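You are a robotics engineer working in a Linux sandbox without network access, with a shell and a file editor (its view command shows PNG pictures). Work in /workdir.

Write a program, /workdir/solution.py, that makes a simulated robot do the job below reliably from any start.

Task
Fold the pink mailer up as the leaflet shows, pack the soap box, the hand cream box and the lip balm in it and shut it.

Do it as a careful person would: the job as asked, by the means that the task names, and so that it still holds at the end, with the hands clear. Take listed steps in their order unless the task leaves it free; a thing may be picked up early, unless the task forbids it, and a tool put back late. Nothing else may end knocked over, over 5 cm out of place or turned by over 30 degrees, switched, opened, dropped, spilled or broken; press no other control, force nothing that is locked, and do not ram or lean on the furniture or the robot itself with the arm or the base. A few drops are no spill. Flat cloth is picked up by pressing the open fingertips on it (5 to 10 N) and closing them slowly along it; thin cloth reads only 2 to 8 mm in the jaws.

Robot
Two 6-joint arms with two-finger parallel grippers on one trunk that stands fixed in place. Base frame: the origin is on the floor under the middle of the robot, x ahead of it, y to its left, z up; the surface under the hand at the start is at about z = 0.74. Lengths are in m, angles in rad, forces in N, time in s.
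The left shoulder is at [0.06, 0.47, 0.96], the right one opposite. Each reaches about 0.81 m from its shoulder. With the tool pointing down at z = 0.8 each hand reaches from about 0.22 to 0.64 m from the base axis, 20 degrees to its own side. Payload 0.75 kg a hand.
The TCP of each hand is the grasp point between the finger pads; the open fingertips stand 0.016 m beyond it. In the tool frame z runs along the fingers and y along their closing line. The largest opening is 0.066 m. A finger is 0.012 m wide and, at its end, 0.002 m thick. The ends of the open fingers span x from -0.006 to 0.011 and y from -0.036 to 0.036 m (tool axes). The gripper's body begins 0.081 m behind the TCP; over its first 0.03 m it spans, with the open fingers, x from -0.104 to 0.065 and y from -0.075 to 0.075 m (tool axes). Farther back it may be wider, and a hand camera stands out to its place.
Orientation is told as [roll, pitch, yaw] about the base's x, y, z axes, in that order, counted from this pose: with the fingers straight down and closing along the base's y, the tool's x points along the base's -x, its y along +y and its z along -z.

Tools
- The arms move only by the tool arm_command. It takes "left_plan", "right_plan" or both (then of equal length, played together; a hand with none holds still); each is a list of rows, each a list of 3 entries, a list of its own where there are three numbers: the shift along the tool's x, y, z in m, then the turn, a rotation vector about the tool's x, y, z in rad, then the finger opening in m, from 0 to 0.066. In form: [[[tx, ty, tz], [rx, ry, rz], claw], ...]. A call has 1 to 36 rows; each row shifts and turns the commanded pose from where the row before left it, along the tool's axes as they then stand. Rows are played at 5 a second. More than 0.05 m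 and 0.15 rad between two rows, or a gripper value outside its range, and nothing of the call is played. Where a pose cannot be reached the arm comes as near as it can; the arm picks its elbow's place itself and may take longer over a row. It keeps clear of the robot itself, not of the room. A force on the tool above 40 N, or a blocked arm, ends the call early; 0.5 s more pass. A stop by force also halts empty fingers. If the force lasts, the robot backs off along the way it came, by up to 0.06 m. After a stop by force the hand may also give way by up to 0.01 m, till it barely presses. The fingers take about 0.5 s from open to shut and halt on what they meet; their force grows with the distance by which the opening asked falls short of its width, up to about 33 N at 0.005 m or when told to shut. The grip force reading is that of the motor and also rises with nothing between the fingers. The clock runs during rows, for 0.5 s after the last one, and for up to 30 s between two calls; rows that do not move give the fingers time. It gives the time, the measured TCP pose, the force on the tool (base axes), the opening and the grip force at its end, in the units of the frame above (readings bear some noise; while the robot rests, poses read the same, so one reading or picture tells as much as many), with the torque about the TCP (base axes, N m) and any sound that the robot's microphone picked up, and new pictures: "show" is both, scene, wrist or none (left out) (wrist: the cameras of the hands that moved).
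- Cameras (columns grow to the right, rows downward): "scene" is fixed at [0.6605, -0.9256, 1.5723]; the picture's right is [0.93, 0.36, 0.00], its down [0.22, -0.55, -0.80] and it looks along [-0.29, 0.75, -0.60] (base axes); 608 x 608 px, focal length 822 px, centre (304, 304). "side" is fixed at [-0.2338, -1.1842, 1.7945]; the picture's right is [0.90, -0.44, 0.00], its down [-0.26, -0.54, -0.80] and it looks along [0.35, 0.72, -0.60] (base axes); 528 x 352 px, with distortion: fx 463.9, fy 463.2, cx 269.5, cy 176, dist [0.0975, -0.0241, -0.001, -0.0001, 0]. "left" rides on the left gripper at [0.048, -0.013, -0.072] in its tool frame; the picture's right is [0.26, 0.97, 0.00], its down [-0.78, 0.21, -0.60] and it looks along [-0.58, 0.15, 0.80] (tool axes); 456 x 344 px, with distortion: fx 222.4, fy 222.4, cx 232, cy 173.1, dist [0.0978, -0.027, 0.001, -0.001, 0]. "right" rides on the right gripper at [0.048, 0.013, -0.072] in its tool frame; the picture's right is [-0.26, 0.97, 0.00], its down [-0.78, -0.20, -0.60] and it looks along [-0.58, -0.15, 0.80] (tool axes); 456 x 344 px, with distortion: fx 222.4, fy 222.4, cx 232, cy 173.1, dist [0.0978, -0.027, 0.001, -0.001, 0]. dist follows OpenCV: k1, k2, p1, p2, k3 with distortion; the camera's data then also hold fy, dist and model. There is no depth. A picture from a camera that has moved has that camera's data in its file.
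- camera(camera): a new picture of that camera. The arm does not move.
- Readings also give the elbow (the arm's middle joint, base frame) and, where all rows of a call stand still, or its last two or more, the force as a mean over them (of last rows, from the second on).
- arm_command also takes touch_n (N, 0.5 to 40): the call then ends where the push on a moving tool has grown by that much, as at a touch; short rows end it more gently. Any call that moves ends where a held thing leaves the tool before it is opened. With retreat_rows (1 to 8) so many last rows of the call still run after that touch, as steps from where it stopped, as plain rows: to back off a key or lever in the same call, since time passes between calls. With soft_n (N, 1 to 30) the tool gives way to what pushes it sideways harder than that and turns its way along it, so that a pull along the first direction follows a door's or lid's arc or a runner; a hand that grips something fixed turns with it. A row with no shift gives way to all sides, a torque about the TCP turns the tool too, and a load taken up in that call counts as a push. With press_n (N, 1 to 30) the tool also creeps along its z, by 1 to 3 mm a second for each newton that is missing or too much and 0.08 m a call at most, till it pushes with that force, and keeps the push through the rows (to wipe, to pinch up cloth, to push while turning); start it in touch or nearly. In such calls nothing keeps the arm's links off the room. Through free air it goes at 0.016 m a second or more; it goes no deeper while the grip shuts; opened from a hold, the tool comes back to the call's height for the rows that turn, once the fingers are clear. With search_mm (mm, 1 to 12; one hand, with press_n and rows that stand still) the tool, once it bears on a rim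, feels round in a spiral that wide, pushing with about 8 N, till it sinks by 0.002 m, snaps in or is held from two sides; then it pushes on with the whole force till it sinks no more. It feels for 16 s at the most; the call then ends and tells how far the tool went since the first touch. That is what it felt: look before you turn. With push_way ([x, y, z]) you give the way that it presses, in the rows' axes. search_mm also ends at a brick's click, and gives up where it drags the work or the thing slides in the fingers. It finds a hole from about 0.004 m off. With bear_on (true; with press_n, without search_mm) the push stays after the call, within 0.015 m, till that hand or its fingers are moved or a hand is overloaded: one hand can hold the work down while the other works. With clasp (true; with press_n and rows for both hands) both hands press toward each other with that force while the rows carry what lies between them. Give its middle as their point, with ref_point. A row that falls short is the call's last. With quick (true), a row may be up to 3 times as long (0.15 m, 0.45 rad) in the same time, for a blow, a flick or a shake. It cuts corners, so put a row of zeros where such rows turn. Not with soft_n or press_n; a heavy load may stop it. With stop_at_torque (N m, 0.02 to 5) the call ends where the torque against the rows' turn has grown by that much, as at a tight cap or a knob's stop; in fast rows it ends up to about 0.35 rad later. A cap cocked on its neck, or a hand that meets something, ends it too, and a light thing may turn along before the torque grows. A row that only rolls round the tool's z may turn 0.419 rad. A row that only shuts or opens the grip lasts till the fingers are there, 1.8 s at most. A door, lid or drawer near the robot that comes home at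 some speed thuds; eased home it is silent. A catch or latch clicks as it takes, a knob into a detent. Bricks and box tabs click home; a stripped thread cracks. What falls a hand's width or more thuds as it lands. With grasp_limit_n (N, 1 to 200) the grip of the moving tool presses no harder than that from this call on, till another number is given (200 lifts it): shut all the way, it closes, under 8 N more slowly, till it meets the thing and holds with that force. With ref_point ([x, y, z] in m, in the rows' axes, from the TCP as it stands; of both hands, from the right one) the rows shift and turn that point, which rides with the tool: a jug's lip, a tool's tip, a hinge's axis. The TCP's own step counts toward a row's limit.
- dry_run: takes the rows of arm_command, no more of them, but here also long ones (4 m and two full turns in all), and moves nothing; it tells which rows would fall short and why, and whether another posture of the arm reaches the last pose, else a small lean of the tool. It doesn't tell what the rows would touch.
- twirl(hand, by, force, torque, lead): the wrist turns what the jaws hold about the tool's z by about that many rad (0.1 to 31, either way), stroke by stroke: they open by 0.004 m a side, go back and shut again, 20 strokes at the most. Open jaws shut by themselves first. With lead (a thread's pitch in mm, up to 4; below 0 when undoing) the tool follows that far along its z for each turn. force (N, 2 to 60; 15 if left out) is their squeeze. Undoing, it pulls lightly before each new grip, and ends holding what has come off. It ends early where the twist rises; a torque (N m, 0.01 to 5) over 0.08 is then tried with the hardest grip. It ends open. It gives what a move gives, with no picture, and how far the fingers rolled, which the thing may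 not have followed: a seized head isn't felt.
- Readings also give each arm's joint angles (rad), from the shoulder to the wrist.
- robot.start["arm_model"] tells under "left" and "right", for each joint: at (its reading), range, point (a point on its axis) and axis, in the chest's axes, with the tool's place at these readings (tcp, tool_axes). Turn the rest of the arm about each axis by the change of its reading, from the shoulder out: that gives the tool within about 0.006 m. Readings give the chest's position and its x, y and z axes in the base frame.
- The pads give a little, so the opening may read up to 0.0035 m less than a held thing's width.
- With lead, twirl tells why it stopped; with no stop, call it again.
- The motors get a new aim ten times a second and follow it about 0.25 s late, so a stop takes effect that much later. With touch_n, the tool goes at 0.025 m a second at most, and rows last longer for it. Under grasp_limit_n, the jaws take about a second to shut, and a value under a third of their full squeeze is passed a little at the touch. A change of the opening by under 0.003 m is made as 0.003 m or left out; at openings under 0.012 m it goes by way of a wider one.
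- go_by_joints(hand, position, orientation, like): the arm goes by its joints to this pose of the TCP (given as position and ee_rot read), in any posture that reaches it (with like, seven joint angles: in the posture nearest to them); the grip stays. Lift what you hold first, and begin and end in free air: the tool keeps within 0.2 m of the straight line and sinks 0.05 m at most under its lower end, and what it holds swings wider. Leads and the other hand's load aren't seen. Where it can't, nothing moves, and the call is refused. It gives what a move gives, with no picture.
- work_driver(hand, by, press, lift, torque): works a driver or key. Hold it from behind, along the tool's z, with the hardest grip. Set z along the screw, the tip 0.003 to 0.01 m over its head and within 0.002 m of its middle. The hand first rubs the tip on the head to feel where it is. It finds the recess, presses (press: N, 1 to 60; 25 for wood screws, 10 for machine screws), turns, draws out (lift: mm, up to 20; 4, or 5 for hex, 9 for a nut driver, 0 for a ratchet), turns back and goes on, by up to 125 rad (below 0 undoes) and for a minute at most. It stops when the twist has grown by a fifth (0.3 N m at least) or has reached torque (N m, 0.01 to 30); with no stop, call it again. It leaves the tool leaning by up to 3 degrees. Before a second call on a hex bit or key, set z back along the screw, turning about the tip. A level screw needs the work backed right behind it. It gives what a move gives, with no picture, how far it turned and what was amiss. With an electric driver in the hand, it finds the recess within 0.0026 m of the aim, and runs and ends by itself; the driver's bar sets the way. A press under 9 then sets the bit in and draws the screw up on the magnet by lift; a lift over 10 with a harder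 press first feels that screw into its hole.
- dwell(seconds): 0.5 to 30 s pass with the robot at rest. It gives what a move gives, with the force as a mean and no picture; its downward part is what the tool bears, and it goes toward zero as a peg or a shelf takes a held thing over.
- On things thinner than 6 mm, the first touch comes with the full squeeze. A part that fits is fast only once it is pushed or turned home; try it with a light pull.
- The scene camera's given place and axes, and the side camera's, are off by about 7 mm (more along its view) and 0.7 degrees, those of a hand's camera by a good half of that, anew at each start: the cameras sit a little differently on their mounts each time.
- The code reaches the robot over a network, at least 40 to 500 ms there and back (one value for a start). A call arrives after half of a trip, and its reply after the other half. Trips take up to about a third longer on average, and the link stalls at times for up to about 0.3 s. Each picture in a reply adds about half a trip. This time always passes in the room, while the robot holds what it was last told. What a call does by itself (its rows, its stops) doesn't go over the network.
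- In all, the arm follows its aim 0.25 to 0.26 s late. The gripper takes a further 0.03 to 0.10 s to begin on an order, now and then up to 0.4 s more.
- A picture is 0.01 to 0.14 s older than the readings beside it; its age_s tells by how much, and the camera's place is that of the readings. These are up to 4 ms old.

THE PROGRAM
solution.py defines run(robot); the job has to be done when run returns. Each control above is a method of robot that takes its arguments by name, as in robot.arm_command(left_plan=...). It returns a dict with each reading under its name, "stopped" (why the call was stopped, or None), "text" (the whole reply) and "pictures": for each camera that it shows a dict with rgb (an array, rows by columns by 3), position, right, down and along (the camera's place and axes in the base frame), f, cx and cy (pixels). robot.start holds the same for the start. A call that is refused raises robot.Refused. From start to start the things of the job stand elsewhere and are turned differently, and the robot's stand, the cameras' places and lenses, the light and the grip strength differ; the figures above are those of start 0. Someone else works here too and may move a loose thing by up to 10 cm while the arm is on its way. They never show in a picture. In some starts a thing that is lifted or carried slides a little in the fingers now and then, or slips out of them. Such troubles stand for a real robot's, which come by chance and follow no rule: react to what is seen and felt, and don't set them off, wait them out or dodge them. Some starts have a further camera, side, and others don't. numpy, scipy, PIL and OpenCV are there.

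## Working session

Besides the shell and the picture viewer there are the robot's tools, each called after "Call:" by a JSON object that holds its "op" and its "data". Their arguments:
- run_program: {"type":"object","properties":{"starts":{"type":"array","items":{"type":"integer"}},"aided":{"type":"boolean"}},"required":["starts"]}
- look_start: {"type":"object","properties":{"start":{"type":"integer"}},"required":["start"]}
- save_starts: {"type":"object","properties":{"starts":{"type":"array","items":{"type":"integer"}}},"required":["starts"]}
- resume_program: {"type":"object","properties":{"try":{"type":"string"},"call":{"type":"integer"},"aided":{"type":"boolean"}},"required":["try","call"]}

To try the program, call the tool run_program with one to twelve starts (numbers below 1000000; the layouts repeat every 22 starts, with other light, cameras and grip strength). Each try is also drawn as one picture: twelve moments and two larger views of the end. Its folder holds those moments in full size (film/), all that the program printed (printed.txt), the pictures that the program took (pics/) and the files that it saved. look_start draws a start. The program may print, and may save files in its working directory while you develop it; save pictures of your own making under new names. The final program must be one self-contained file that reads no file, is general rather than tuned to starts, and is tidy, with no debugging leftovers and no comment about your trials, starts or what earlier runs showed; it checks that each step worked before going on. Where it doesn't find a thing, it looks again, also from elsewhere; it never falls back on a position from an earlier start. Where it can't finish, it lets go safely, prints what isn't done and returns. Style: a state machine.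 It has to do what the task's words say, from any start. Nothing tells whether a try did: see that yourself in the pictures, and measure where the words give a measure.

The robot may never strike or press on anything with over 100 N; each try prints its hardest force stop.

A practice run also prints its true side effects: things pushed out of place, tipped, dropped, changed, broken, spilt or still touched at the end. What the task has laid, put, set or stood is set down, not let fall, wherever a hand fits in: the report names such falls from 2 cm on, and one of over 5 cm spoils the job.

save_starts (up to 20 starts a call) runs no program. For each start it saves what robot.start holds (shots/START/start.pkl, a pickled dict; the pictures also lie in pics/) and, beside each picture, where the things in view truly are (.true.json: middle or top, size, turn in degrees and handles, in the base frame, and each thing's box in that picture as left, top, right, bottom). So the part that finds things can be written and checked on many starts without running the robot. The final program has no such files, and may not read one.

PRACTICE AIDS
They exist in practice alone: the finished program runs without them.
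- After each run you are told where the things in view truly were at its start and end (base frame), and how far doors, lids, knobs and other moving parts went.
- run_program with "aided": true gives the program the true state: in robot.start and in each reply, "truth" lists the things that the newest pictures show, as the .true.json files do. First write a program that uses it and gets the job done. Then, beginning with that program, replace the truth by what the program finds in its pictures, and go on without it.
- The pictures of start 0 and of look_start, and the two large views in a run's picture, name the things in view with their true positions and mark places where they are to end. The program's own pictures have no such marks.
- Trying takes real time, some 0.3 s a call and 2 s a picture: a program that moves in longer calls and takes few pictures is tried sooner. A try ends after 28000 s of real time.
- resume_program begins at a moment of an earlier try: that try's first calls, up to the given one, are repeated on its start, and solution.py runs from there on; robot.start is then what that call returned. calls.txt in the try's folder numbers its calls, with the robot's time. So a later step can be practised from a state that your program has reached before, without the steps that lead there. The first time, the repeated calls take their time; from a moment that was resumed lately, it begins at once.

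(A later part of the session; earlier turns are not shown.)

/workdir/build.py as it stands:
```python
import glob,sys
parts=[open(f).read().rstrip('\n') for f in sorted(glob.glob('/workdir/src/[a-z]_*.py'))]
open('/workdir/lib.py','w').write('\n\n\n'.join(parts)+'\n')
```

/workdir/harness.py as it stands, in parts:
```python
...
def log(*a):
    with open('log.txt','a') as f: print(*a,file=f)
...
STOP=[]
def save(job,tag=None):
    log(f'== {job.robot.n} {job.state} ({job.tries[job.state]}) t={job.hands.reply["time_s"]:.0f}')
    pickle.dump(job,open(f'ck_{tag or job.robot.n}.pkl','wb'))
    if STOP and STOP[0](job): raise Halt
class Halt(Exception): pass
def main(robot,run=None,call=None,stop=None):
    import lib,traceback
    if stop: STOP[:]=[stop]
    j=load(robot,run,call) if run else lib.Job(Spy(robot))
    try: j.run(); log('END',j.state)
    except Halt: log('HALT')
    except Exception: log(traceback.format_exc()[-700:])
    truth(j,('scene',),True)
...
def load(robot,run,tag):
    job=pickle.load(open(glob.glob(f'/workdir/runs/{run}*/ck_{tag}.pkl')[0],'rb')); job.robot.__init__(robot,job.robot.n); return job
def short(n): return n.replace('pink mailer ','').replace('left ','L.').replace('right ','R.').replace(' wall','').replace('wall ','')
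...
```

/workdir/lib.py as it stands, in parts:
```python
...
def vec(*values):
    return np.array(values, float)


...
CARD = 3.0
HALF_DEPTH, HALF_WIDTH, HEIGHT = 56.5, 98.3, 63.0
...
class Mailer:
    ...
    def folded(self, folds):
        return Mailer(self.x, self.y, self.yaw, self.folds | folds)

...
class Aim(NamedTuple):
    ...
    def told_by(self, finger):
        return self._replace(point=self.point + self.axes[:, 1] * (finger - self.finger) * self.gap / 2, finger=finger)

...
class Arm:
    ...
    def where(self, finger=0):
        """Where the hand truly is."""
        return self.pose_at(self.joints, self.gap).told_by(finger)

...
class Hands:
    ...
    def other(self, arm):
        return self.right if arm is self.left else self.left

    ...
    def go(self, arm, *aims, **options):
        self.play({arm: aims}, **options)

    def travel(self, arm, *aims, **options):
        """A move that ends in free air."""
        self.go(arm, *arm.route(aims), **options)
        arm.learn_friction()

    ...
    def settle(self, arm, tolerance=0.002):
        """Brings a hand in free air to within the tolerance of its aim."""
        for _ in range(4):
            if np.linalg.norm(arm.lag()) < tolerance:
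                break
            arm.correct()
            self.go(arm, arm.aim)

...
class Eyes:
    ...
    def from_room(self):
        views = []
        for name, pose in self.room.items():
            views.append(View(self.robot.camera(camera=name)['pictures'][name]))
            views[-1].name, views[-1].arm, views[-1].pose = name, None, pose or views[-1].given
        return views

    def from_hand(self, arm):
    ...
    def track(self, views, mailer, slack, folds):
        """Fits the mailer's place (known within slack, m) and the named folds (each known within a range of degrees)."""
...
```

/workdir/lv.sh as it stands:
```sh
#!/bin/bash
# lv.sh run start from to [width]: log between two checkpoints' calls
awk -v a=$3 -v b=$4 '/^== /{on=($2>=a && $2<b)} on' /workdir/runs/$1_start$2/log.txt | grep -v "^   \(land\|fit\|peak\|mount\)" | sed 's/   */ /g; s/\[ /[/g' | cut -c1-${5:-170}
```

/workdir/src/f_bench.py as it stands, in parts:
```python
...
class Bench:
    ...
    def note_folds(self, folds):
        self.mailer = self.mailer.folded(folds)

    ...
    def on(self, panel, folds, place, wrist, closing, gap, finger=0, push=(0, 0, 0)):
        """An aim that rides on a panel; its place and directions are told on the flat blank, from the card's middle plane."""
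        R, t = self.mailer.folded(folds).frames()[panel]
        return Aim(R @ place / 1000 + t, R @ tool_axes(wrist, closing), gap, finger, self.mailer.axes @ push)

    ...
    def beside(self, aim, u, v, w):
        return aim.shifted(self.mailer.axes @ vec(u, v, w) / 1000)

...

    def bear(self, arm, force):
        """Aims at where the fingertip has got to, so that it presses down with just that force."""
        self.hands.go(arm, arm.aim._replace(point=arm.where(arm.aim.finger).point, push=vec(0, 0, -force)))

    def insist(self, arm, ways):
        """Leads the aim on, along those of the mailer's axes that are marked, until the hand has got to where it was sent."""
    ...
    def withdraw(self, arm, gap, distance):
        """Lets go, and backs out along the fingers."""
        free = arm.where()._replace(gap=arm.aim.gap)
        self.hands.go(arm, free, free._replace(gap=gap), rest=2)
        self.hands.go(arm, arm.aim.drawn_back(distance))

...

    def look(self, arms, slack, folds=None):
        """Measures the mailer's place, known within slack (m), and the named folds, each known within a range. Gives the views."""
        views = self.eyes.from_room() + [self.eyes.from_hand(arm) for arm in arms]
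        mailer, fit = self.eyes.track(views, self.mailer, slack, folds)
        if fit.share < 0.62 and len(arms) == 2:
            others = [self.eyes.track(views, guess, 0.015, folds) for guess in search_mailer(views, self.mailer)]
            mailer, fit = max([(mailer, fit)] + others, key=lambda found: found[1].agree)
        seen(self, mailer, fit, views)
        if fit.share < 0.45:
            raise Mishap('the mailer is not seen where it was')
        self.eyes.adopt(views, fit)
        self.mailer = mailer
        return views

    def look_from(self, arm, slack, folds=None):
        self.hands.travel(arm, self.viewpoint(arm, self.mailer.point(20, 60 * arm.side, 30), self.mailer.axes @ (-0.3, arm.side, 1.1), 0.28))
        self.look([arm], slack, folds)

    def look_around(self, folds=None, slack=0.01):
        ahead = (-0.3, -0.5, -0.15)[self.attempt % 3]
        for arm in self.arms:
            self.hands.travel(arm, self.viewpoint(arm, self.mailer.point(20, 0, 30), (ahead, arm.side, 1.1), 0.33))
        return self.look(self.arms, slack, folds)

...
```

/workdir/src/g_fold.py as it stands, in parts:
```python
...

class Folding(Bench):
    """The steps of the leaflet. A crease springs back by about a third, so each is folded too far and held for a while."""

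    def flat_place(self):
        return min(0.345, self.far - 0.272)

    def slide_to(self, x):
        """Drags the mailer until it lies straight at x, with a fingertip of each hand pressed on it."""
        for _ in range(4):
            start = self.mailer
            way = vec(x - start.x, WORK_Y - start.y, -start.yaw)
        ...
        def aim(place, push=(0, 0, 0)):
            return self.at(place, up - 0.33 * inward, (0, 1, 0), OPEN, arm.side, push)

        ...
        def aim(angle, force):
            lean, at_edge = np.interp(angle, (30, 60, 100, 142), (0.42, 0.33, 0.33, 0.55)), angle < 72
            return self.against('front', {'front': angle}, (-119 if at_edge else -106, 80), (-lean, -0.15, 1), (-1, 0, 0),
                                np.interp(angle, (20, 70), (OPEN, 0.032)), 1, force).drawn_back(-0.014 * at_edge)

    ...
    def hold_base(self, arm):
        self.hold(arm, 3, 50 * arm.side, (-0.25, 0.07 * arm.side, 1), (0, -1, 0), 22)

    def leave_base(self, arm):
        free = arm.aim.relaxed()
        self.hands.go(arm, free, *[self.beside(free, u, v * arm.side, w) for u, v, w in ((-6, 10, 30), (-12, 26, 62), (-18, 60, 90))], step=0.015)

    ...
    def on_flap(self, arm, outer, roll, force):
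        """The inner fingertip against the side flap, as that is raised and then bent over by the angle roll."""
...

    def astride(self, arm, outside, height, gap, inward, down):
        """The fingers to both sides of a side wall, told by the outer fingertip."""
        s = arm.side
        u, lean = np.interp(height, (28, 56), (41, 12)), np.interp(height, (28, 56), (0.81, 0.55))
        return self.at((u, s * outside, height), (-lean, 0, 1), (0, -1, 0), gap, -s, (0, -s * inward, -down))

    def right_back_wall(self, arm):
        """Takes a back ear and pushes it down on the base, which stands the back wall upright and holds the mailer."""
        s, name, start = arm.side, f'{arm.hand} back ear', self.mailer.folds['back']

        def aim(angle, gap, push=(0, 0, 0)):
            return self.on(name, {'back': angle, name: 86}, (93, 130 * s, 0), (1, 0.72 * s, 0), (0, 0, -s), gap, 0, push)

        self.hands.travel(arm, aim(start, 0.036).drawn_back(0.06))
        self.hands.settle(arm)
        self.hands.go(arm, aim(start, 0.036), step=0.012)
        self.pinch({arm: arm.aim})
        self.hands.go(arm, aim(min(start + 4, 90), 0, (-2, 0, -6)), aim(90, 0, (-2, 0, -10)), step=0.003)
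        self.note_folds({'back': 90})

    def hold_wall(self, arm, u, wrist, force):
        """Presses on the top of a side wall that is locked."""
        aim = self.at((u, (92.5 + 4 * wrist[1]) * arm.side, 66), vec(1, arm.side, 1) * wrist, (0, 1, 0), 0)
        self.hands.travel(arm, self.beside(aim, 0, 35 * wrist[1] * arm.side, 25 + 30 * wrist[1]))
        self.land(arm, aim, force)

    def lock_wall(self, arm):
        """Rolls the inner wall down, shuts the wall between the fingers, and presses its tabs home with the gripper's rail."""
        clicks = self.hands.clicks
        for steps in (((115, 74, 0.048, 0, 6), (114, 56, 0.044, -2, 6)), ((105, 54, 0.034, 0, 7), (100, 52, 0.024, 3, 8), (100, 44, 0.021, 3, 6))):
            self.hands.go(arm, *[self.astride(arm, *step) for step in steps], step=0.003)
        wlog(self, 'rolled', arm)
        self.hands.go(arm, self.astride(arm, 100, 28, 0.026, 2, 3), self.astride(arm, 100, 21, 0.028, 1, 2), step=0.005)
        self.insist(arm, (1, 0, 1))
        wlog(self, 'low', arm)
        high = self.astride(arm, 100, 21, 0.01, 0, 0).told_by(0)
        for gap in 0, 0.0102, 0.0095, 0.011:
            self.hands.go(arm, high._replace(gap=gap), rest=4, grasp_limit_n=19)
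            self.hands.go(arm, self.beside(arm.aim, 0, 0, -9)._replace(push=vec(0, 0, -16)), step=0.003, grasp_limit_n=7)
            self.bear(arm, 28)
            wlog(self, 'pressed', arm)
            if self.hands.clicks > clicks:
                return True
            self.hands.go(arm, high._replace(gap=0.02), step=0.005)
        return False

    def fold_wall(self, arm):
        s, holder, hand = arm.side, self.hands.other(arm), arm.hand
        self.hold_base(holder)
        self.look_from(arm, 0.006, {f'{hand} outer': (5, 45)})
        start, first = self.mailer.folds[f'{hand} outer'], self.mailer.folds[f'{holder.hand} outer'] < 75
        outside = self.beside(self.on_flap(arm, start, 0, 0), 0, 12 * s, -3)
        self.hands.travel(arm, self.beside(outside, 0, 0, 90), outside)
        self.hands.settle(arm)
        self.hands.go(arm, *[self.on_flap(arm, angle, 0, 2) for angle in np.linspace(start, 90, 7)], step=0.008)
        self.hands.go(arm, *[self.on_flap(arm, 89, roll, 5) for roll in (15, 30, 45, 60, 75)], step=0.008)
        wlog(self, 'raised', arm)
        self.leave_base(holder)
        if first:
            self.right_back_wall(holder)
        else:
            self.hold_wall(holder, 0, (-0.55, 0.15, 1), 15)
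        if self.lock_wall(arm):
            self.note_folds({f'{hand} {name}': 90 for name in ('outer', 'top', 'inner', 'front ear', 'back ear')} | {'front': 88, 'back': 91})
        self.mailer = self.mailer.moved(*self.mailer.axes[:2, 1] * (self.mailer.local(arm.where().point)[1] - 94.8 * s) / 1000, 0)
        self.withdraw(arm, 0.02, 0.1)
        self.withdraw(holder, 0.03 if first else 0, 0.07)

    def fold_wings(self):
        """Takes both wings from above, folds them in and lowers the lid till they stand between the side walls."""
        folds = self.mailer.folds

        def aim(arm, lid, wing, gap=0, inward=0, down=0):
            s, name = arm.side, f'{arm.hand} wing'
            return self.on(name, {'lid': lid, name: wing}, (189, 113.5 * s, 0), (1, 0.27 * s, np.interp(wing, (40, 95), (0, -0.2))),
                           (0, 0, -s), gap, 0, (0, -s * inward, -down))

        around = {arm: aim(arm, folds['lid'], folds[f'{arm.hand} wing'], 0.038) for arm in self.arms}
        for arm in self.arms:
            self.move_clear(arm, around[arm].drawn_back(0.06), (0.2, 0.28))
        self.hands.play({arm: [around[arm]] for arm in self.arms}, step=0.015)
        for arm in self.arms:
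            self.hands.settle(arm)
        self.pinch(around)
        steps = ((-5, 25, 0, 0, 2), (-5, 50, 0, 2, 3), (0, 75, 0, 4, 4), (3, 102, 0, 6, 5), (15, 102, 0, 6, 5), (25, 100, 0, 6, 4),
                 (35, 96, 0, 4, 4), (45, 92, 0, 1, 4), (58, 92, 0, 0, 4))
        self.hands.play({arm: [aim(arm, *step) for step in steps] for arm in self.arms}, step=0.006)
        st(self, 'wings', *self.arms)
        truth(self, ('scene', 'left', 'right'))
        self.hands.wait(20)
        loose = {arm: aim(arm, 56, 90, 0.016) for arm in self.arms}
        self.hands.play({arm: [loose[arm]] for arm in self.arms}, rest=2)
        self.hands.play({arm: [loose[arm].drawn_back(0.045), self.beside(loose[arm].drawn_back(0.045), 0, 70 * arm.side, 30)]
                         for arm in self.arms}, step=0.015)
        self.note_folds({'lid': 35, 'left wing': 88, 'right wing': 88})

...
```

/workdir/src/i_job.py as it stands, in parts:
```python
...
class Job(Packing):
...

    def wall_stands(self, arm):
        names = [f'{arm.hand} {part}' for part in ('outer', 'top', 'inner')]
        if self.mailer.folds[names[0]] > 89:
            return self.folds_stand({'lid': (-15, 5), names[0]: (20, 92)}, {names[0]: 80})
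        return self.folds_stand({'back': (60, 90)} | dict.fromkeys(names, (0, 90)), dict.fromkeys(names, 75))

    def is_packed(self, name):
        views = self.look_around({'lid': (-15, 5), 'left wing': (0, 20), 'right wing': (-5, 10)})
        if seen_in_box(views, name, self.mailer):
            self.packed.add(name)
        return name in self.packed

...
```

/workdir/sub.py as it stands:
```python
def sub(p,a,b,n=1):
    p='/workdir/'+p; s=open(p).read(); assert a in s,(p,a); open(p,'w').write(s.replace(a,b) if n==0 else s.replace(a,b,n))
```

```bash
cd /workdir
python - <<'E'
import re
s=open('src/g_fold.py').read()
a=s.index("    def astride("); b=s.index("    def right_back_wall")
s=s[:a]+'''    def astride(self, arm, outside, height, gap, inward=0, down=0, outer=90):
        """The fingers to both sides of a side wall, told by the outer fingertip."""
        s, name = arm.side, f'{arm.hand} outer'
        u, lean = np.interp(height, (28, 56), (41, 12)), np.interp(height, (28, 56), (0.81, 0.55))
        return self.on(name, {name: outer}, (u, s * (HALF_WIDTH + height - CARD / 2), HALF_WIDTH - outside), (-lean, s, 0), (0, 0, s),
                       gap, -s, (0, -s * inward, -down))

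    def raise_flap(self, arm):
        """Stands a side wall up and bends its inner half over, so that a downward push keeps it there."""
        outer, top, inner = (self.mailer.folds[f'{arm.hand} {part}'] for part in WALL)
        roll = top + inner if top + inner > 30 else 0
        if roll > 80:
            way_in = [self.astride(arm, 110, height, 0.052, outer=outer) for height in (120, 80)]
            sweep = [self.astride(arm, 108, 54, 0.05, outer=outer)]
            sweep += [self.astride(arm, 101, 54, 0.042, 2, 2, angle) for angle in np.linspace(outer, 86, 4)] + [self.astride(arm, 108, 54, 0.044, 0, 6)]
        else:
            outside = self.beside(self.on_flap(arm, outer, roll, 0), 0, 12 * arm.side, -3)
            way_in = [self.beside(outside, 0, 0, 90), outside]
            sweep = [self.on_flap(arm, angle, roll, 2) for angle in np.linspace(outer, 90, 7)]
            sweep += [self.on_flap(arm, 89, angle, 5) for angle in np.linspace(roll, 75, 6)[1:]]
        self.hands.travel(arm, *way_in)
        self.hands.settle(arm)
        self.hands.go(arm, *sweep, step=0.008)
        wlog(self, 'raised', arm)

'''+s[b:]
a=s.index("    def lock_wall("); b=s.index("    def fold_wings")
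s=s[:a]+'''    def lock_wall(self, arm):
        """Rolls the inner wall down, and shuts it while the gripper's rail presses on its top, so that its tabs drop into their slots."""
        clicks, inward = self.hands.clicks, -3 * arm.side
        self.hands.go(arm, self.astride(arm, 113, 56, 0.046, -1, 6), self.astride(arm, 103, 54, 0.036, 2, 7),
                      self.astride(arm, 100, 48, 0.03, 4.5, 7), step=0.003)
        wlog(self, 'rolled', arm)
        self.hands.go(arm, self.astride(arm, 100, 28, 0.03, 4, 4), self.astride(arm, 100, 21, 0.03, 3, 2), step=0.005)
        self.insist(arm, (1, 0, 1))
        wlog(self, 'low', arm)
        save(self, 'low' + arm.hand)
        high = arm.aim
        for _ in range(3):
            self.hands.go(arm, self.beside(high, 0, 0, -7), step=0.003)
            for force in 14, 24:
                self.bear(arm, force, inward)
                wlog(self, 'rail', arm)
            shut = arm.aim._replace(gap=0.01).told_by(0)._replace(gap=0)
            for force in 22, 16, 10, 4, -4:
                self.hands.go(arm, shut._replace(push=vec(0, 0, -force)), rest=5, grasp_limit_n=200)
                wlog(self, f'shut{force}', arm)
                if arm.gap < 0.0105:
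                    break
            self.hands.go(arm, arm.aim, grasp_limit_n=7)
            self.bear(arm, 27)
            wlog(self, 'pressed', arm)
            if self.hands.clicks > clicks:
                return True
            self.hands.go(arm, high, step=0.005, rest=3)
        return False

    def fold_wall(self, arm):
        holder, hand = self.hands.other(arm), arm.hand
        outer = self.mailer.folds[f'{hand} outer']
        self.hold_base(holder)
        self.look_from(arm, 0.006, {f'{hand} outer': (outer - 12, outer + 12)})
        self.raise_flap(arm)
        self.leave_base(holder)
        if holder in self.locked:
            self.hold_wall(holder, 0, (-0.55, 0.15, 1), 15)
        else:
            self.right_back_wall(holder)
        if self.lock_wall(arm):
            self.locked.add(arm)
            self.note_folds({f'{hand} {name}': 90 for name in WALL + ('front ear', 'back ear')} | {'front': 88, 'back': 91})
        self.withdraw(arm, 0.02, 0.1)
        self.withdraw(holder, 0 if holder in self.locked else 0.03, 0.07)

'''+s[b:]
s=s.replace('''class Folding(Bench):
    """The steps of the leaflet. A crease springs back by about a third, so each is folded too far and held for a while."""
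''','''WALL = 'outer', 'top', 'inner'


class Folding(Bench):
    """The steps of the leaflet. A crease springs back by about a third, so each is folded too far and held for a while."""

    def __init__(self, robot):
        super().__init__(robot)
        self.locked = set()     # the arms on whose side the tabs have clicked home
''')
open('src/g_fold.py','w').write(s)
from sub import sub
sub('src/f_bench.py','''    def bear(self, arm, force):
        """Aims at where the fingertip has got to, so that it presses down with just that force."""
        self.hands.go(arm, arm.aim._replace(point=arm.where(arm.aim.finger).point, push=vec(0, 0, -force)))''','''    def bear(self, arm, force, sideways=0):
        """Aims at where the fingertip has got to, so that it presses down with just that force."""
        self.hands.go(arm, arm.aim._replace(point=arm.where(arm.aim.finger).point, push=self.mailer.axes @ vec(0, sideways, -force)))''')
sub('src/f_bench.py','''    def look(self, arms, slack, folds=None):
        """Measures the mailer's place, known within slack (m), and the named folds, each known within a range. Gives the views."""
        views = self.eyes.from_room() + [self.eyes.from_hand(arm) for arm in arms]
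        mailer, fit = self.eyes.track(views, self.mailer, slack, folds)
''','''    def look(self, arms, slack, folds=None, shapes=()):
        """Measures the mailer's place, known within slack (m), and the named folds, each known within a range. Gives the views.

        shapes are sets of folds of which the likeliest is taken to begin with.
        """
        views = self.eyes.from_room() + [self.eyes.from_hand(arm) for arm in arms]
        mailer = self.mailer
        for _ in range(2 if shapes else 1):
            mailer = max((mailer.folded(shape) for shape in shapes), key=partial(overlap, views), default=mailer)
            mailer, fit = self.eyes.track(views, mailer, slack, folds)
''')
sub('src/f_bench.py','''    def look_around(self, folds=None, slack=0.01):''','''    def look_around(self, folds=None, slack=0.01, shapes=()):''')
sub('src/f_bench.py','''self.look(self.arms, slack, folds)''','''self.look(self.arms, slack, folds, shapes)''')
s=open('src/i_job.py').read()
a=s.index("    def wall_stands("); b=s.index("    def is_packed")
s=s[:a]+'''    def wall_stands(self, arm):
        names = [f'{arm.hand} {part}' for part in WALL]
        sprung = [(outer, top, inner) for outer in range(10, 81, 10) for top, inner in ((0, 0), (32, 12), (44, 62))]
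        self.look_around({'back': (65, 92), 'lid': (-15, 5), names[0]: (80, 100)}, shapes=[dict(zip(names, folds)) for folds in sprung + [(90, 90, 90)]])
        if self.mailer.folds[names[0]] < 80:
            self.locked.discard(arm)
        return arm in self.locked

'''+s[b:]
open('src/i_job.py','w').write(s)
sub('harness.py',"job.robot.__init__(robot,job.robot.n); return job","job.robot.__init__(robot,job.robot.n); job.__dict__.setdefault('locked',set()); return job")
sub('harness.py',"    if STOP and STOP[0](job): raise Halt","    if not tag and STOP and STOP[0](job): raise Halt")
sub('harness.py',"def main(robot,run=None,call=None,stop=None):","def main(robot,run=None,call=None,stop=None,first=None):")
sub('harness.py',"    try: j.run(); log('END',j.state)","    try:\n        if first: first(j)\n        j.run(); log('END',j.state)")
E
python build.py; cat > solution.py <<'E'
import sys; sys.path.insert(0,'/workdir')
from harness import *
def first(j):
    log(j.wall_stands(j.left))
def run(robot):
    main(robot,'070_start16',737,first=first,stop=lambda j: j.tries[j.state]>=3)
E
python -c "import lib"; cat src/h_pack.py
```

```text
# ---------------------------------------------------------------- packing

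# Where each item comes down in the box and where it is slid to (u, v); the cream pushes the soap aside to make room.
PLACES = {'soap box': [(4, -36)], 'hand cream box': [(1, 12), (3, -5)], 'lip balm': [(2, 44)]}


def leaning(pitch):
    """The tool's axes with its camera toward +x, its fingers closing along y and its wrist pitched back by so many degrees."""
    return tool_axes(ry(-pitch) @ (0, 0, 1), (0, -1, 0))


class Packing(Folding):
    """Finds the three items, clears them out of the way of the folding, and lays them in the box."""

    def __init__(self, robot):
        super().__init__(robot)
        self.packed = set()
        self.loaded = None      # the arm that holds an item

    def scan(self):
        """Looks over the table to both sides of the mailer, each time from a little elsewhere."""
        views, (dx, dy) = [], ((0, 0), (0.04, -0.07), (-0.03, 0.05), (0.07, 0))[self.attempt % 4]
        for ahead, x, y in (0.42, -0.55, 0), (0.52, -0.25, -0.5), (0.34, 0.05, -0.5), (0.42, 0.05, 0.5):
            aims = {}
            for arm, lean in product(self.arms, (0.2, 0.6, 1)):
                aim = self.viewpoint(arm, vec(ahead + dx, (0.33 + dy) * arm.side, TABLE), (x * lean, y * lean * arm.side, 1), 0.37)
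                if arm not in aims or aim.clearance(rim_points(self.mailer)) > 0.05:
                    aims[arm] = aim
            self.hands.travel_both(aims)
            views += [self.eyes.from_hand(arm) for arm in self.arms]
        self.hands.travel_both({arm: self.parked(arm) for arm in self.arms})
        views += self.eyes.from_room()
        found = {name: search_item(views, name, self.mailer) for name in SHAPES if name not in self.packed}
        self.items = {name: item for name, item in found.items() if item}
        self.clutter = find_clutter(views, self.items.values())
        seen_items(self, views)

    def hand_for(self, item):
        return self.left if item.centre[1] > self.mailer.y else self.right

    def can_reach(self, arm, aim):
        return arm.reaches(aim) and arm.reaches(aim.shifted(vec(0, 0, 0.085)))

    def grasp_of(self, item, packing):
        """The best way to take the item from above, or None; for packing, only a way that also fits into the box."""
        arm, obstacles, ways = self.hand_for(item), self.obstacles(item.name), []
        headings = range(0, 360, 20) if item.round else (0, 180, 10, -10, 170, 190)
        for heading, pitch, roll, offset in product(headings, (15, 23, 7, 31, -3, -15, -27), (0, 6, -6, 13, -13), (0, 0.015, -0.015)):
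            if not (packing and (pitch < -5 or abs(roll) > 6) or offset and (packing or item.round)):
                skew = 0 if item.round else abs((heading + 90) % 180 - 90)
                ways.append((abs(pitch - 15) / 10 + abs(roll) / 5 + skew / 9 + abs(offset) / 0.012, heading, pitch, roll, offset))
        gap = min(item.width + 0.022, OPEN)
        for margin, (_, heading, pitch, roll, offset) in product((0.02, 0.01), sorted(ways)):
            point = item.centre * (1, 1, 0) + item.axes[:, 0] * offset + (0, 0, TABLE + 0.0045 + gap / 2 * np.radians(abs(roll)))
            aim = Aim(point, rz(item.yaw + heading) @ rx(roll) @ leaning(pitch), gap)
            if aim.clearance(obstacles) > margin and self.can_reach(arm, aim):
                return aim
        return None

    def pick(self, name, grasp):
        """Takes an item; gives how it lies in the hand: its centre and axes in the frame of the hand's aim."""
        item = self.items[name]
        arm = self.hand_for(item)
        self.move_clear(arm, grasp.shifted(vec(0, 0, 0.06)), (0.1, 0.17, 0.25), name)
        del self.items[name]
        found = fit_item(self.eyes.from_hand(arm), item, [0.01, 0.01, 0.002, 0.01, 0.01, 0.15])
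        if found is None:
            raise Mishap(f'the {name} is not where it was')
        twist = rz(found.yaw - item.yaw)
        grasp = grasp._replace(point=vec(*(found.centre + twist @ (grasp.point - item.centre))[:2], grasp.point[2]), axes=twist @ grasp.axes)
        item = Item.lying(name, *found.centre[:2], found.yaw)
        self.hands.travel(arm, grasp.shifted(vec(0, 0, 0.022)), step=0.02)
        self.hands.settle(arm)
        self.hands.go(arm, grasp, step=0.01)
        self.hands.go(arm, grasp._replace(gap=0), grasp_limit_n=8)
        st(self, f'gripped {name}', arm)
        if not 0.012 < arm.gap < item.width + 0.008:
            raise Mishap(f'the fingers missed the {name}')
        self.loaded, hand = arm, arm.where()
        self.carry(arm.aim.shifted(vec(0, 0, 0.03)), step=0.01)
        return item._replace(centre=(item.centre - hand.point) @ hand.axes * (1, 0, 1), axes=hand.axes.T @ item.axes)

    def carry(self, *aims, step):
        self.hands.go(self.loaded, *aims, step=step, holding=True)
        if self.loaded.gap < 0.01:
            raise Mishap('an item slipped out of the fingers')

    def look_at_load(self, held):
        """Measures anew how an item lies in the hand."""
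        view, hand = self.eyes.from_hand(self.loaded), self.loaded.where()
        found = fit_item(view, held._replace(centre=hand.point + hand.axes @ held.centre, axes=hand.axes @ held.axes),
                         [0.005, 0.005 if held.round else 0.002, 0.002, 0.03, 0.1, 0.08])
        return held._replace(centre=(found.centre - hand.point) @ hand.axes, axes=hand.axes.T @ found.axes) if found else held

    def set_down(self, height):
        """Lowers the load till the fingertips are at that height, and lets go."""
        arm = self.loaded
        self.carry(arm.aim._replace(point=vec(*arm.aim.point[:2], height), push=vec(0, 0, -2)), step=0.006)
        st(self, 'set down', arm)
        self.loaded = None
        self.withdraw(arm, arm.gap + 0.009, 0.1)

    def room_from_folding(self, item):
        """How far (m) an item lies from where the blank and the hand at its wing will pass."""
        start = self.mailer
        way = vec(self.flat_place() - start.x, WORK_Y - start.y, -start.yaw)
        places = [start.moved(*way * share) for share in (0.3, 0.6, 1)] + [Mailer(x, WORK_Y, 0) for x in (0.33, WORK_X, WORK_X + 0.015)]
        wing = [(x, WORK_Y + v, 0) for x in np.arange(0.4, 0.6, 0.01) for v in (0.16, 0.18)]
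        points = np.vstack([wing] + [points_of(place) for place in places for points_of in (rim_points, face_points)])
        return KDTree(points[:, :2]).query(rim_points(item)[:, :2])[0].min()

    def in_the_way(self):
        return [name for name, item in self.items.items() if self.room_from_folding(item) < 0.035 or not self.grasp_of(item, True)]

    def free_spot(self, item, grasp):
        """The item, lying at a place that is clear and from which it can be packed, and the hand's aim there."""
        arm, obstacles = self.hand_for(item), self.obstacles(item.name)
        others, spots = KDTree(obstacles[:, :2]), []
        for x, y in product(np.arange(0.27, 0.6, 0.02), np.arange(0.22, 0.44, 0.02) * arm.side):
            for turned in (0,) if item.round else (0, 30, -30, 60, -60, 90, -90):
                spot = Item.lying(item.name, x, y, item.yaw + turned)
                room = others.query(rim_points(spot)[::4, :2])[0].min()
                if room > 0.025:
                    spots.append((np.linalg.norm(spot.centre - item.centre) + abs(turned) / 1500 - 4 * min(room, 0.07), x, y, turned))
        for _, x, y, turned in sorted(spots):
            spot = Item.lying(item.name, x, y, item.yaw + turned)
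            aim = Aim(spot.centre + rz(turned) @ (grasp.point - item.centre), rz(turned) @ grasp.axes, grasp.gap)
            if (aim.clearance(obstacles) > 0.025 and self.room_from_folding(spot) > 0.05 and self.can_reach(arm, aim)
                    and self.grasp_of(spot, True)):
                return spot, aim._replace(gap=0)
        return None

    def move_aside(self, name):
        """Lays an item at a free spot; tells whether there was one, and a way to take it."""
        grasp = self.grasp_of(self.items[name], True) or self.grasp_of(self.items[name], False)
        plan = grasp and self.free_spot(self.items[name], grasp)
        if plan:
            (spot, aim), arm = plan, self.hand_for(self.items[name])
            log('   aside', name, spot.centre * 1000, spot.yaw)
            self.pick(name, grasp)
            self.move_clear(arm, aim.shifted(vec(0, 0, 0.03)), (0.04, 0.1, 0.17), step=0.02, holding=True)
            self.set_down(aim.point[2] - 0.001)
            self.items[name] = spot
            self.move_clear(arm, self.parked(arm), (0.1, 0.25))
        return bool(plan)

    def pack(self, name):
        if name not in self.items:
            self.scan()
        if name not in self.items:
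            raise Mishap(f'the {name} is not in sight')
        arm, grasp = self.hand_for(self.items[name]), self.grasp_of(self.items[name], True)
        if grasp is None:
            self.move_aside(name)
            raise Mishap(f'the {name} cannot be packed as it lay')
        held, (first, *_), (*_, last) = self.pick(name, grasp), PLACES[name], PLACES[name]
        self.move_clear(arm, Aim(self.mailer.point(0, first[1], 95), self.mailer.axes @ leaning(15), 0), (0.095, 0.17, 0.25),
                        step=0.025, holding=True)
        held = self.look_at_load(held)
        self.look([arm], 0.004)
        skew = 0 if held.round else (held._replace(axes=leaning(15) @ held.axes).yaw + 90) % 180 - 90
        axes = self.mailer.axes @ rz(-skew) @ leaning(15)

        def aim(u, v, rise):
            return Aim(self.mailer.point(u, v, CARD + rise + SHAPES[name].half[2] * 1000) - axes @ held.centre, axes, 0)

        for rise in 70, 25:
            self.carry(aim(*first, rise), step=0.012)
            self.hands.settle(arm)
        if first != last:
            self.carry(aim(*first, 4), aim(*last, 4), step=0.006)
            self.insist(arm, (1, 1, 0))
        self.set_down(aim(*last, -1).point[2])
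```

Call:
{"op": "resume_program", "data": {"try": "070_start16", "call": 737, "aided": true}}

```text
start 16: the program ran to its end; ended at 1490 s after 121 calls; force stops 2, the hardest at 42 N; side effects: none; picture: runs/073_start16/film.png
truly, at the start (base frame, m): pink mailer middle [0.362, 0.064, 0.741], turned -126.0 degrees; soap box middle [0.346, -0.317, 0.748], turned -17.0 degrees; pink mailer inside top [0.365, 0.062, 0.743], turned -126.0 degrees; hand cream box middle [0.367, -0.205, 0.748], turned -19.0 degrees; lip balm middle [0.583, 0.257, 0.748], turned -178.0 degrees; pink mailer front wall middle [0.291, 0.116, 0.741], turned to 0.0 degrees (shut 90.0, open 0.0); pink mailer left front ear middle [0.363, 0.212, 0.741], turned to -0.0 degrees (shut 90.0, open 0.0); pink mailer left outer wall middle [0.439, 0.169, 0.741], turned to -0.0 degrees (shut 90.0, open 0.0); pink mailer right back ear middle [0.362, -0.084, 0.741], turned to 0.0 degrees (shut 90.0, open 0.0); pink mailer left wall top middle [0.459, 0.197, 0.741], turned to 0.0 degrees (shut 90.0, open 0.0); pink mailer right wall top middle [0.265, -0.069, 0.741], turned to 0.0 degrees (shut 90.0, open 0.0); pink mailer right inner wall middle [0.245, -0.097, 0.741], turned to 0.0 degrees (shut 90.0, open 0.0); pink mailer right outer wall middle [0.286, -0.041, 0.741], turned to -0.0 degrees (shut 90.0, open 0.0); pink mailer right lid wing middle [0.438, -0.128, 0.741], turned to 0.0 degrees (shut 90.0, open 0.0); pink mailer right front ear middle [0.222, 0.018, 0.741], turned to -0.0 degrees (shut 90.0, open 0.0); pink mailer back wall middle [0.433, 0.012, 0.741], turned to -0.0 degrees (shut 90.0, open 0.0)
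truly, at the end (base frame, m): pink mailer middle [0.395, 0.008, 0.741], turned -86.0 degrees; soap box middle [0.346, -0.317, 0.748], turned -17.0 degrees; pink mailer inside top [0.399, 0.008, 0.743], turned -86.0 degrees; hand cream box middle [0.511, -0.299, 0.748], turned -18.0 degrees; lip balm middle [0.588, 0.284, 0.748], turned -178.0 degrees; pink mailer left lid wing middle [0.469, 0.123, 0.857], turned to 11.0 degrees (shut 90.0, open 0.0); pink mailer right lid wing middle [0.489, -0.096, 0.855], turned to 1.0 degrees (shut 90.0, open 0.0); pink mailer left inner wall middle [0.387, 0.116, 0.809], turned to 66.0 degrees (shut 90.0, open 0.0); pink mailer left wall top middle [0.385, 0.145, 0.794], turned to 40.5 degrees (shut 90.0, open 0.0); pink mailer right front ear middle [0.368, -0.091, 0.773], turned to 86.6 degrees (shut 90.0, open 0.0); pink mailer right inner wall middle [0.409, -0.187, 0.768], turned to 7.1 degrees (shut 90.0, open 0.0); pink mailer right back ear middle [0.439, -0.088, 0.775], turned to 81.4 degrees (shut 90.0, open 0.0); pink mailer left outer wall middle [0.386, 0.125, 0.766], turned to 51.5 degrees (shut 90.0, open 0.0); pink mailer left back ear middle [0.425, 0.106, 0.776], turned to 87.0 degrees (shut 90.0, open 0.0); pink mailer right wall top middle [0.406, -0.155, 0.755], turned to 3.6 degrees (shut 90.0, open 0.0); pink mailer left front ear middle [0.354, 0.102, 0.773], turned to 86.3 degrees (shut 90.0, open 0.0)
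truly, parts that move: pink mailer front wall turns from 90 (shut) to 0 (open) degrees: 0 at the start, 0 to 86.9 on the way, 86.5 at the end; pink mailer left front ear turns from 90 (shut) to 0 (open) degrees: -0 at the start, -0 to 89.5 on the way, 86.3 at the end; pink mailer left outer wall turns from 90 (shut) to 0 (open) degrees: -0 at the start, -0 to 90 on the way, 51.5 at the end; pink mailer right back ear turns from 90 (shut) to 0 (open) degrees: 0 at the start, 0 to 93.2 on the way, 81.4 at the end; pink mailer left wall top turns from 90 (shut) to 0 (open) degrees: 0 at the start, 0 to 74.6 on the way, 40.5 at the end; pink mailer right wall top turns from 90 (shut) to 0 (open) degrees: 0 at the start, 0 to 3.6 on the way, 3.6 at the end; pink mailer right inner wall turns from 90 (shut) to 0 (open) degrees: 0 at the start, 0 to 7.1 on the way, 7.1 at the end; pink mailer right outer wall turns from 90 (shut) to 0 (open) degrees: -0 at the start, -0 to 13.1 on the way, 11.7 at the end
lock the left wall: stopped in row 3 (left hand): the force on the tool passed its limit at 42 N (the readings are from after the stop); the commanded pose is now the measured one
lock the left wall: stopped in row 5 (left hand): the force on the tool passed its limit at 40 N (the readings are from after the stop); the commanded pose is now the measured one
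```

```bash
cd /workdir; head -3 runs/073*/log.txt; ./lv.sh 073 16 0 9999 175
```

```text
  #743 SEEN 0.401 0.023 -0 share 0.98 n 1240 err -2 -1 -0| back 91/? lid -11/? L.front ear 101/90 L.top 90/69 L.inner 90/110 R.front ear 102/87 R.back ear 89/83 R.inner 0/7
False
== 743 lock the left wall (1) t=1309
== 743 lock the left wall (1) t=1309
 #753 SEEN 0.402 0.024 -0 share 0.90 n 705 err -2 -1 -0| L.top 90/69 R.front ear 102/87 R.back ear 89/83 R.outer 18/13 R.inner 0/7
757 raised [89.9 69.4 109.6 86.9 91.3] roll 179.0 gap 45.1 grip 0.0 F [-1.5 1.5 0.3] tip [9.5 111. 47.2]
#766 pinched r tip [24.1 -98.1 37.6] lag [-3.1 0.7 -0.1] F [-1.6 -1.7 0.9] gap 1.9
770 rolled [89.9 69.2 109.7 nan nan] roll 178.9 gap 30.7 grip 0.8 F [-0.4 1.2 2. ] tip [12.5 91. 43.5]
775 low [89.7 63.3 95.6 nan 91.4] roll 158.9 gap 29.4 grip 0.6 F [-2.8 2.6 0.7] tip [40.1 89.3 19.9]
== 775 lock the left wall (2) t=1360
779 rail [89.9 69.9 93.9 nan 91.4] roll 163.8 gap 29.1 grip 0.1 F [-0.8 7.7 16.2] tip [41.1 91.3 10. ]
782 rail [89.8 71.8 91.3 nan 91.4] roll 163.1 gap 29.1 grip 0.4 F [2.4 5.2 35. ] tip [42.1 90.8 10.1]
785 shut22 [90. 69.4 110.7 nan 91.4] roll 180.1 gap 8.6 grip 24.9 F [6.2 -7.6 17.5] tip [40.4 84.8 9.6]
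789 pressed [89.9 70. 110. nan 91.4] roll 180.0 gap 9.0 grip 8.5 F [8.8 -7.9 25.8] tip [40.6 84.6 10.4]
794 rail [89.3 73.4 89.1 nan 91.3] roll 162.5 gap 29.4 grip 0.3 F [0. 5.3 15.8] tip [41.1 90.5 10.3]
797 rail [89.3 74.6 88. nan 91.3] roll 162.6 gap 29.4 grip 0.5 F [2.3 7. 35.1] tip [40.6 90.5 9. ]
800 shut22 [89.4 72.9 100.1 nan 91.2] roll 173.0 gap 16.0 grip 25.4 F [9. -10.4 15.8] tip [39.4 82.5 9.5]
803 shut16 [89.8 69.5 109.2 nan 91.4] roll 178.7 gap 10.6 grip 24.9 F [2.1 -3.1 11.6] tip [39.4 85. 9.6]
806 shut10 [89.9 69.8 110.3 nan 91.4] roll 180.1 gap 9.0 grip 25.4 F [-2.4 -0.6 5.5] tip [39.5 85.4 10.3]
 #808 STOP stopped in row 3 (left hand): the force on the tool passed its limit at 42 N (the readings [-1.7, 0.0, 4.8] [-2.3, -1.3, 3.4]
MISHAP stopped in row 3 (left hand): the force on the tool passed its limit at 42 N (the readings are from after the stop); the commanded pose is now the measured one
 #821 SEEN 0.387 0.013 6 share 0.93 n 1247 err -3 -2 0| back 77/? lid -6/? L.front ear 101/86 L.outer 51/50 L.top 44/40 L.inner 62/66 R.front ear 102/87 R.back ear 89/81 R.inn
== 821 lock the left wall (2) t=1412
 #830 SEEN 0.389 0.014 6 share 0.95 n 883 err -1 -2 0| L.outer 51/? R.front ear 102/87 R.back ear 89/81 R.outer 18/13 R.inner 0/7
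834 raised [82.3 39.9 71.6 86.6 91.2] roll 111.5 gap 44.5 grip 0.1 F [-4.3 5.5 19.2] tip [16.5 104.6 64.4]
#839 pinched r tip [30.2 -93.5 45.9] lag [0.3 -3.9 -1.1] F [-2.6 -0.9 1.8] gap 1.9
843 rolled [83.6 48.3 63. nan nan] roll 111.3 gap 44.2 grip 7.2 F [-11.7 14.9 27.2] tip [19. 99.3 63.2]
 #844 STOP stopped in row 5 (left hand): the force on the tool passed its limit at 40 N (the readings [1.6, -1.5, 2.0] [0.0, -0.3, -1.2]
MISHAP stopped in row 5 (left hand): the force on the tool passed its limit at 40 N (the readings are from after the stop); the commanded pose is now the measured one
 #857 SEEN 0.392 0.006 4 share 0.83 n 1192 err -3 -2 0| back 79/? lid -8/? L.front ear 101/86 L.back ear 82/87 L.outer 52/52 R.front ear 102/87 R.back ear 89/81 R.inner 0/7
== 857 lock the left wall (3) t=1487
HALT
 #858 T: ([0.395, 0.008, 0.741], 4, 0) L.lid wing 11, R.lid wing 1, L.inner 66, L.top 40, R.front ear 87, R.inner 7, R.back ear 81, L.outer 52, L.back ear 87, R.top 4, L.front
```

```bash
cd /workdir
python sm.py 070 | cut -c1-400; for s in 7 16; do awk '/== .* fold the back wall/{on=1} /== .* lift the right side/{on=0} on' runs/070_start$s/log.txt | grep "T:\|SEEN\|==\|ear\|(1[134][058]," | sed 's/   */ /g; s/\[ /[/g' | cut -c1-170; done
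```

```text
070_start16 lay@64['MISHAP the mailer does not slide to its place'] lay@160#1['MISHAP the mailer does not slide to its place'] lay@260#2 flapR@596 flapR@623#1 wallL@676 wallL@737#1 wallR@800['MISHAP a fingertip found nothing to press on'] wallR@838#1['MISHAP a fingertip found nothing to press on'] wallR@875#2['MISHAP a fingertip found nothing to press on'] wallR@913#3['MISHAP a fingertip found not
070_start18 back@171['MISHAP a hand cannot get there'] back@189#1['MISHAP a hand cannot get there'] back@226#2['MISHAP a hand cannot get there'] back@243#3['MISHAP a hand cannot get there'] back@259#4['MISHAP a hand cannot get there'] | END fold the back wall
070_start7 flapR@360 flapR@385#1 wallL@438['STOP stopped in row 2 (left hand): the force on ', 'MISHAP stopped in row 2 (left hand): the force o'] wallL@496#1 wallL@558#2['STOP stopped in row 16 (left hand): the force on', 'MISHAP stopped in row 16 (left hand): the force '] wallL@584#3['STOP stopped in row 16 (left hand): the force on', 'MISHAP stopped in row 16 (left hand): the force '] wallL@611
== 158 fold the back wall (0) t=292
 #167 SEEN 0.391 0.023 -0 share 0.88 n 1153 err -1 -1 -0|
#178 (118, -24, 0, 2, 9) l tip [31.3 97.5 88.4] lag [-3.5 0.5 -5.6] F [3. -0.1 11.1] gap 2.0
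#180 (145, -24, 0, 1, 9) l tip [-7.1 94.4 67.4] lag [0.9 3.5 -6.3] F [-2.9 5. 17.5] gap 2.2
 #200 SEEN 0.396 0.017 2 share 0.90 n 1496 err -2 0 1| back 82/? lid -14/? L.wing 8/7
== 200 fold the front wall (0) t=382
 #213 SEEN 0.392 0.017 3 share 0.80 n 943 err -2 1 -0|
 #216 T: ([0.396, 0.015, 0.753], 3, 12) L.lid wing 7, L.back ear -1, lid -10, back 69, R.front ear 1
 #227 T: ([0.397, 0.015, 0.748], 3, 6) L.lid wing 7, L.back ear -1, lid -13, back 73, R.front ear 1
 #238 T: ([0.404, 0.014, 0.741], 5, 0) L.top 2, L.inner 1, L.front ear -8, L.back ear -1, front 142, back 73, L.lid wing 7, lid -13, R.front ear -8, R.back ear -1
 #249 SEEN 0.402 0.013 5 share 0.92 n 1429 err -3 0 0| front 91/? back 73/? lid -14/? L.front ear -12/-12 L.wing 8/7 R.front ear 1/-12
== 249 fold the left ears (0) t=474
 #263 SEEN 0.408 0.014 5 share 0.92 n 1110 err -2 0 -0| R.front ear 1/-12
#271 left back ear l tip [35.6 72.5 25.4] lag [-2. 0.1 -0.9] F [-1.2 1.2 1.4] gap 0.0
 #272 T: ([0.411, 0.014, 0.742], 4, 0) L.back ear 135, front 88, R.front ear -12, L.top 1, back 70, L.front ear -12, L.lid wing 7, L.inner 1, lid -13
#279 left front ear l tip [-37.4 64. 17.6] lag [8.7 5.4 0.4] F [-0.5 2.9 1.5] gap 0.0
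 #280 T: ([0.411, 0.014, 0.742], 4, 0) L.front ear 148, front 88, L.back ear 81, R.front ear -12, L.top 1, L.inner 1, back 70, R.back ear -1
 #293 SEEN 0.409 0.014 5 share 0.91 n 1463 err -2 0 1| back 70/? L.front ear 77/88 L.back ear 84/81 R.front ear 1/-12
== 293 fold the right ears (0) t=573
 #318 SEEN 0.399 0.017 2 share 0.90 n 1545 err -2 0 -0| L.front ear 77/88 R.front ear 1/-12
 #330 SEEN 0.401 0.019 2 share 0.88 n 852 err -2 2 -0| L.front ear 77/88 R.front ear 1/-12
#338 right back ear r tip [35. -71.4 27. ] lag [-1.5 -1.1 -2.5] F [-2.1 -2.6 1.4] gap 0.9
 #339 T: ([0.406, 0.022, 0.742], 4, 0) R.back ear 122, front 89, L.front ear 88, R.front ear -12, back 72, L.back ear 80
#346 right front ear r tip [-30.5 -67.9 17.6] lag [1.9 -1.5 0.4] F [1.8 -3.8 1. ] gap 0.6
 #347 T: ([0.406, 0.022, 0.742], 4, 0) R.front ear 145, front 89, L.front ear 88, R.back ear 72, L.back ear 80, back 72, L.top 1
 #360 SEEN 0.403 0.021 3 share 0.96 n 1502 err -2 0 0| front 91/? back 73/? L.front ear 77/88 R.front ear 102/86 R.back ear 83/72
== 400 fold the back wall (0) t=679
 #412 SEEN 0.391 0.021 0 share 0.86 n 1306 err -2 -2 -1|
#420 (118, -24, 0, 2, 9) l tip [33. 98.1 90.8] lag [-5.1 -0.1 -7.9] F [2.8 0.5 13.8] gap 2.2
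#422 (145, -24, 0, 1, 9) l tip [-8. 92.9 67.8] lag [2.1 5. -6.6] F [-2.3 3.1 14.8] gap 2.9
 #442 SEEN 0.393 0.019 0 share 0.88 n 1409 err -1 -1 -1| back 79/? lid -8/? L.wing 12/10
== 442 fold the front wall (0) t=766
 #456 SEEN 0.388 0.016 1 share 0.80 n 871 err -1 -2 0| back 79/72
 #459 T: ([0.394, 0.018, 0.754], 1, 13) L.lid wing 11, L.back ear -1, lid -6, back 68, R.front ear 1
 #467 T: ([0.394, 0.017, 0.748], 2, 7) L.lid wing 11, L.back ear -1, back 72, lid -9, R.front ear 1
 #477 T: ([0.405, 0.016, 0.741], 4, 0) L.top 2, L.front ear -7, front 141, L.back ear -1, back 72, L.lid wing 11, lid -9, R.front ear -7, R.back ear -1
 #488 SEEN 0.403 0.015 4 share 0.87 n 1230 err -3 -1 0| front 90/? back 71/? lid -7/? L.front ear -9/-9 L.wing 11/11 R.front ear -8/-9
== 488 fold the left ears (0) t=851
 #501 SEEN 0.405 0.016 4 share 0.87 n 934 err -2 -2 -0|
#508 left back ear l tip [35.5 71.4 27.3] lag [-2.1 1.1 -2.7] F [-2.1 2.8 0.9] gap 0.0
 #509 T: ([0.411, 0.012, 0.742], 1, 0) L.back ear 119, front 88, R.front ear -9, L.top 1, L.front ear -9, back 72, L.lid wing 11
#515 left front ear l tip [-33.2 67.5 17.9] lag [4.7 1.9 0.1] F [0.5 3. 1.5] gap 0.0
 #516 T: ([0.411, 0.012, 0.742], 1, 0) L.front ear 145, front 89, R.front ear -9, L.back ear 71, L.top 1, back 72, R.back ear -1
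 #529 SEEN 0.408 0.010 3 share 0.91 n 1370 err -3 -2 -0| front 90/? L.front ear 101/86 L.back ear 82/71
== 529 fold the right ears (0) t=944
 #554 SEEN 0.397 0.018 1 share 0.90 n 1277 err -3 -2 -0| L.front ear 101/86 L.back ear 82/71
 #567 SEEN 0.399 0.018 1 share 0.87 n 659 err -2 -1 -0| L.front ear 101/86 L.back ear 82/70
#573 right back ear r tip [36.9 -71.9 27.5] lag [-3.3 -0.5 -2.9] F [-2.4 -1.2 1.7] gap 0.0
 #574 T: ([0.401, 0.019, 0.742], 1, 0) R.back ear 137, front 90, L.front ear 86, back 68, R.front ear -9, R.lid wing 1, L.back ear 70
#582 right front ear r tip [-34.1 -63.5 19.3] lag [5.4 -5.8 -1.2] F [0.5 -2.8 1.1] gap 0.0
 #583 T: ([0.401, 0.019, 0.742], 1, 0) R.front ear 145, front 90, L.front ear 86, R.back ear 81, L.back ear 70, back 68, L.top 1
 #596 SEEN 0.398 0.018 1 share 0.92 n 1405 err -3 -2 -0| back 67/? L.front ear 101/86 L.back ear 82/70 R.front ear 102/87 R.back ear 89/81
```

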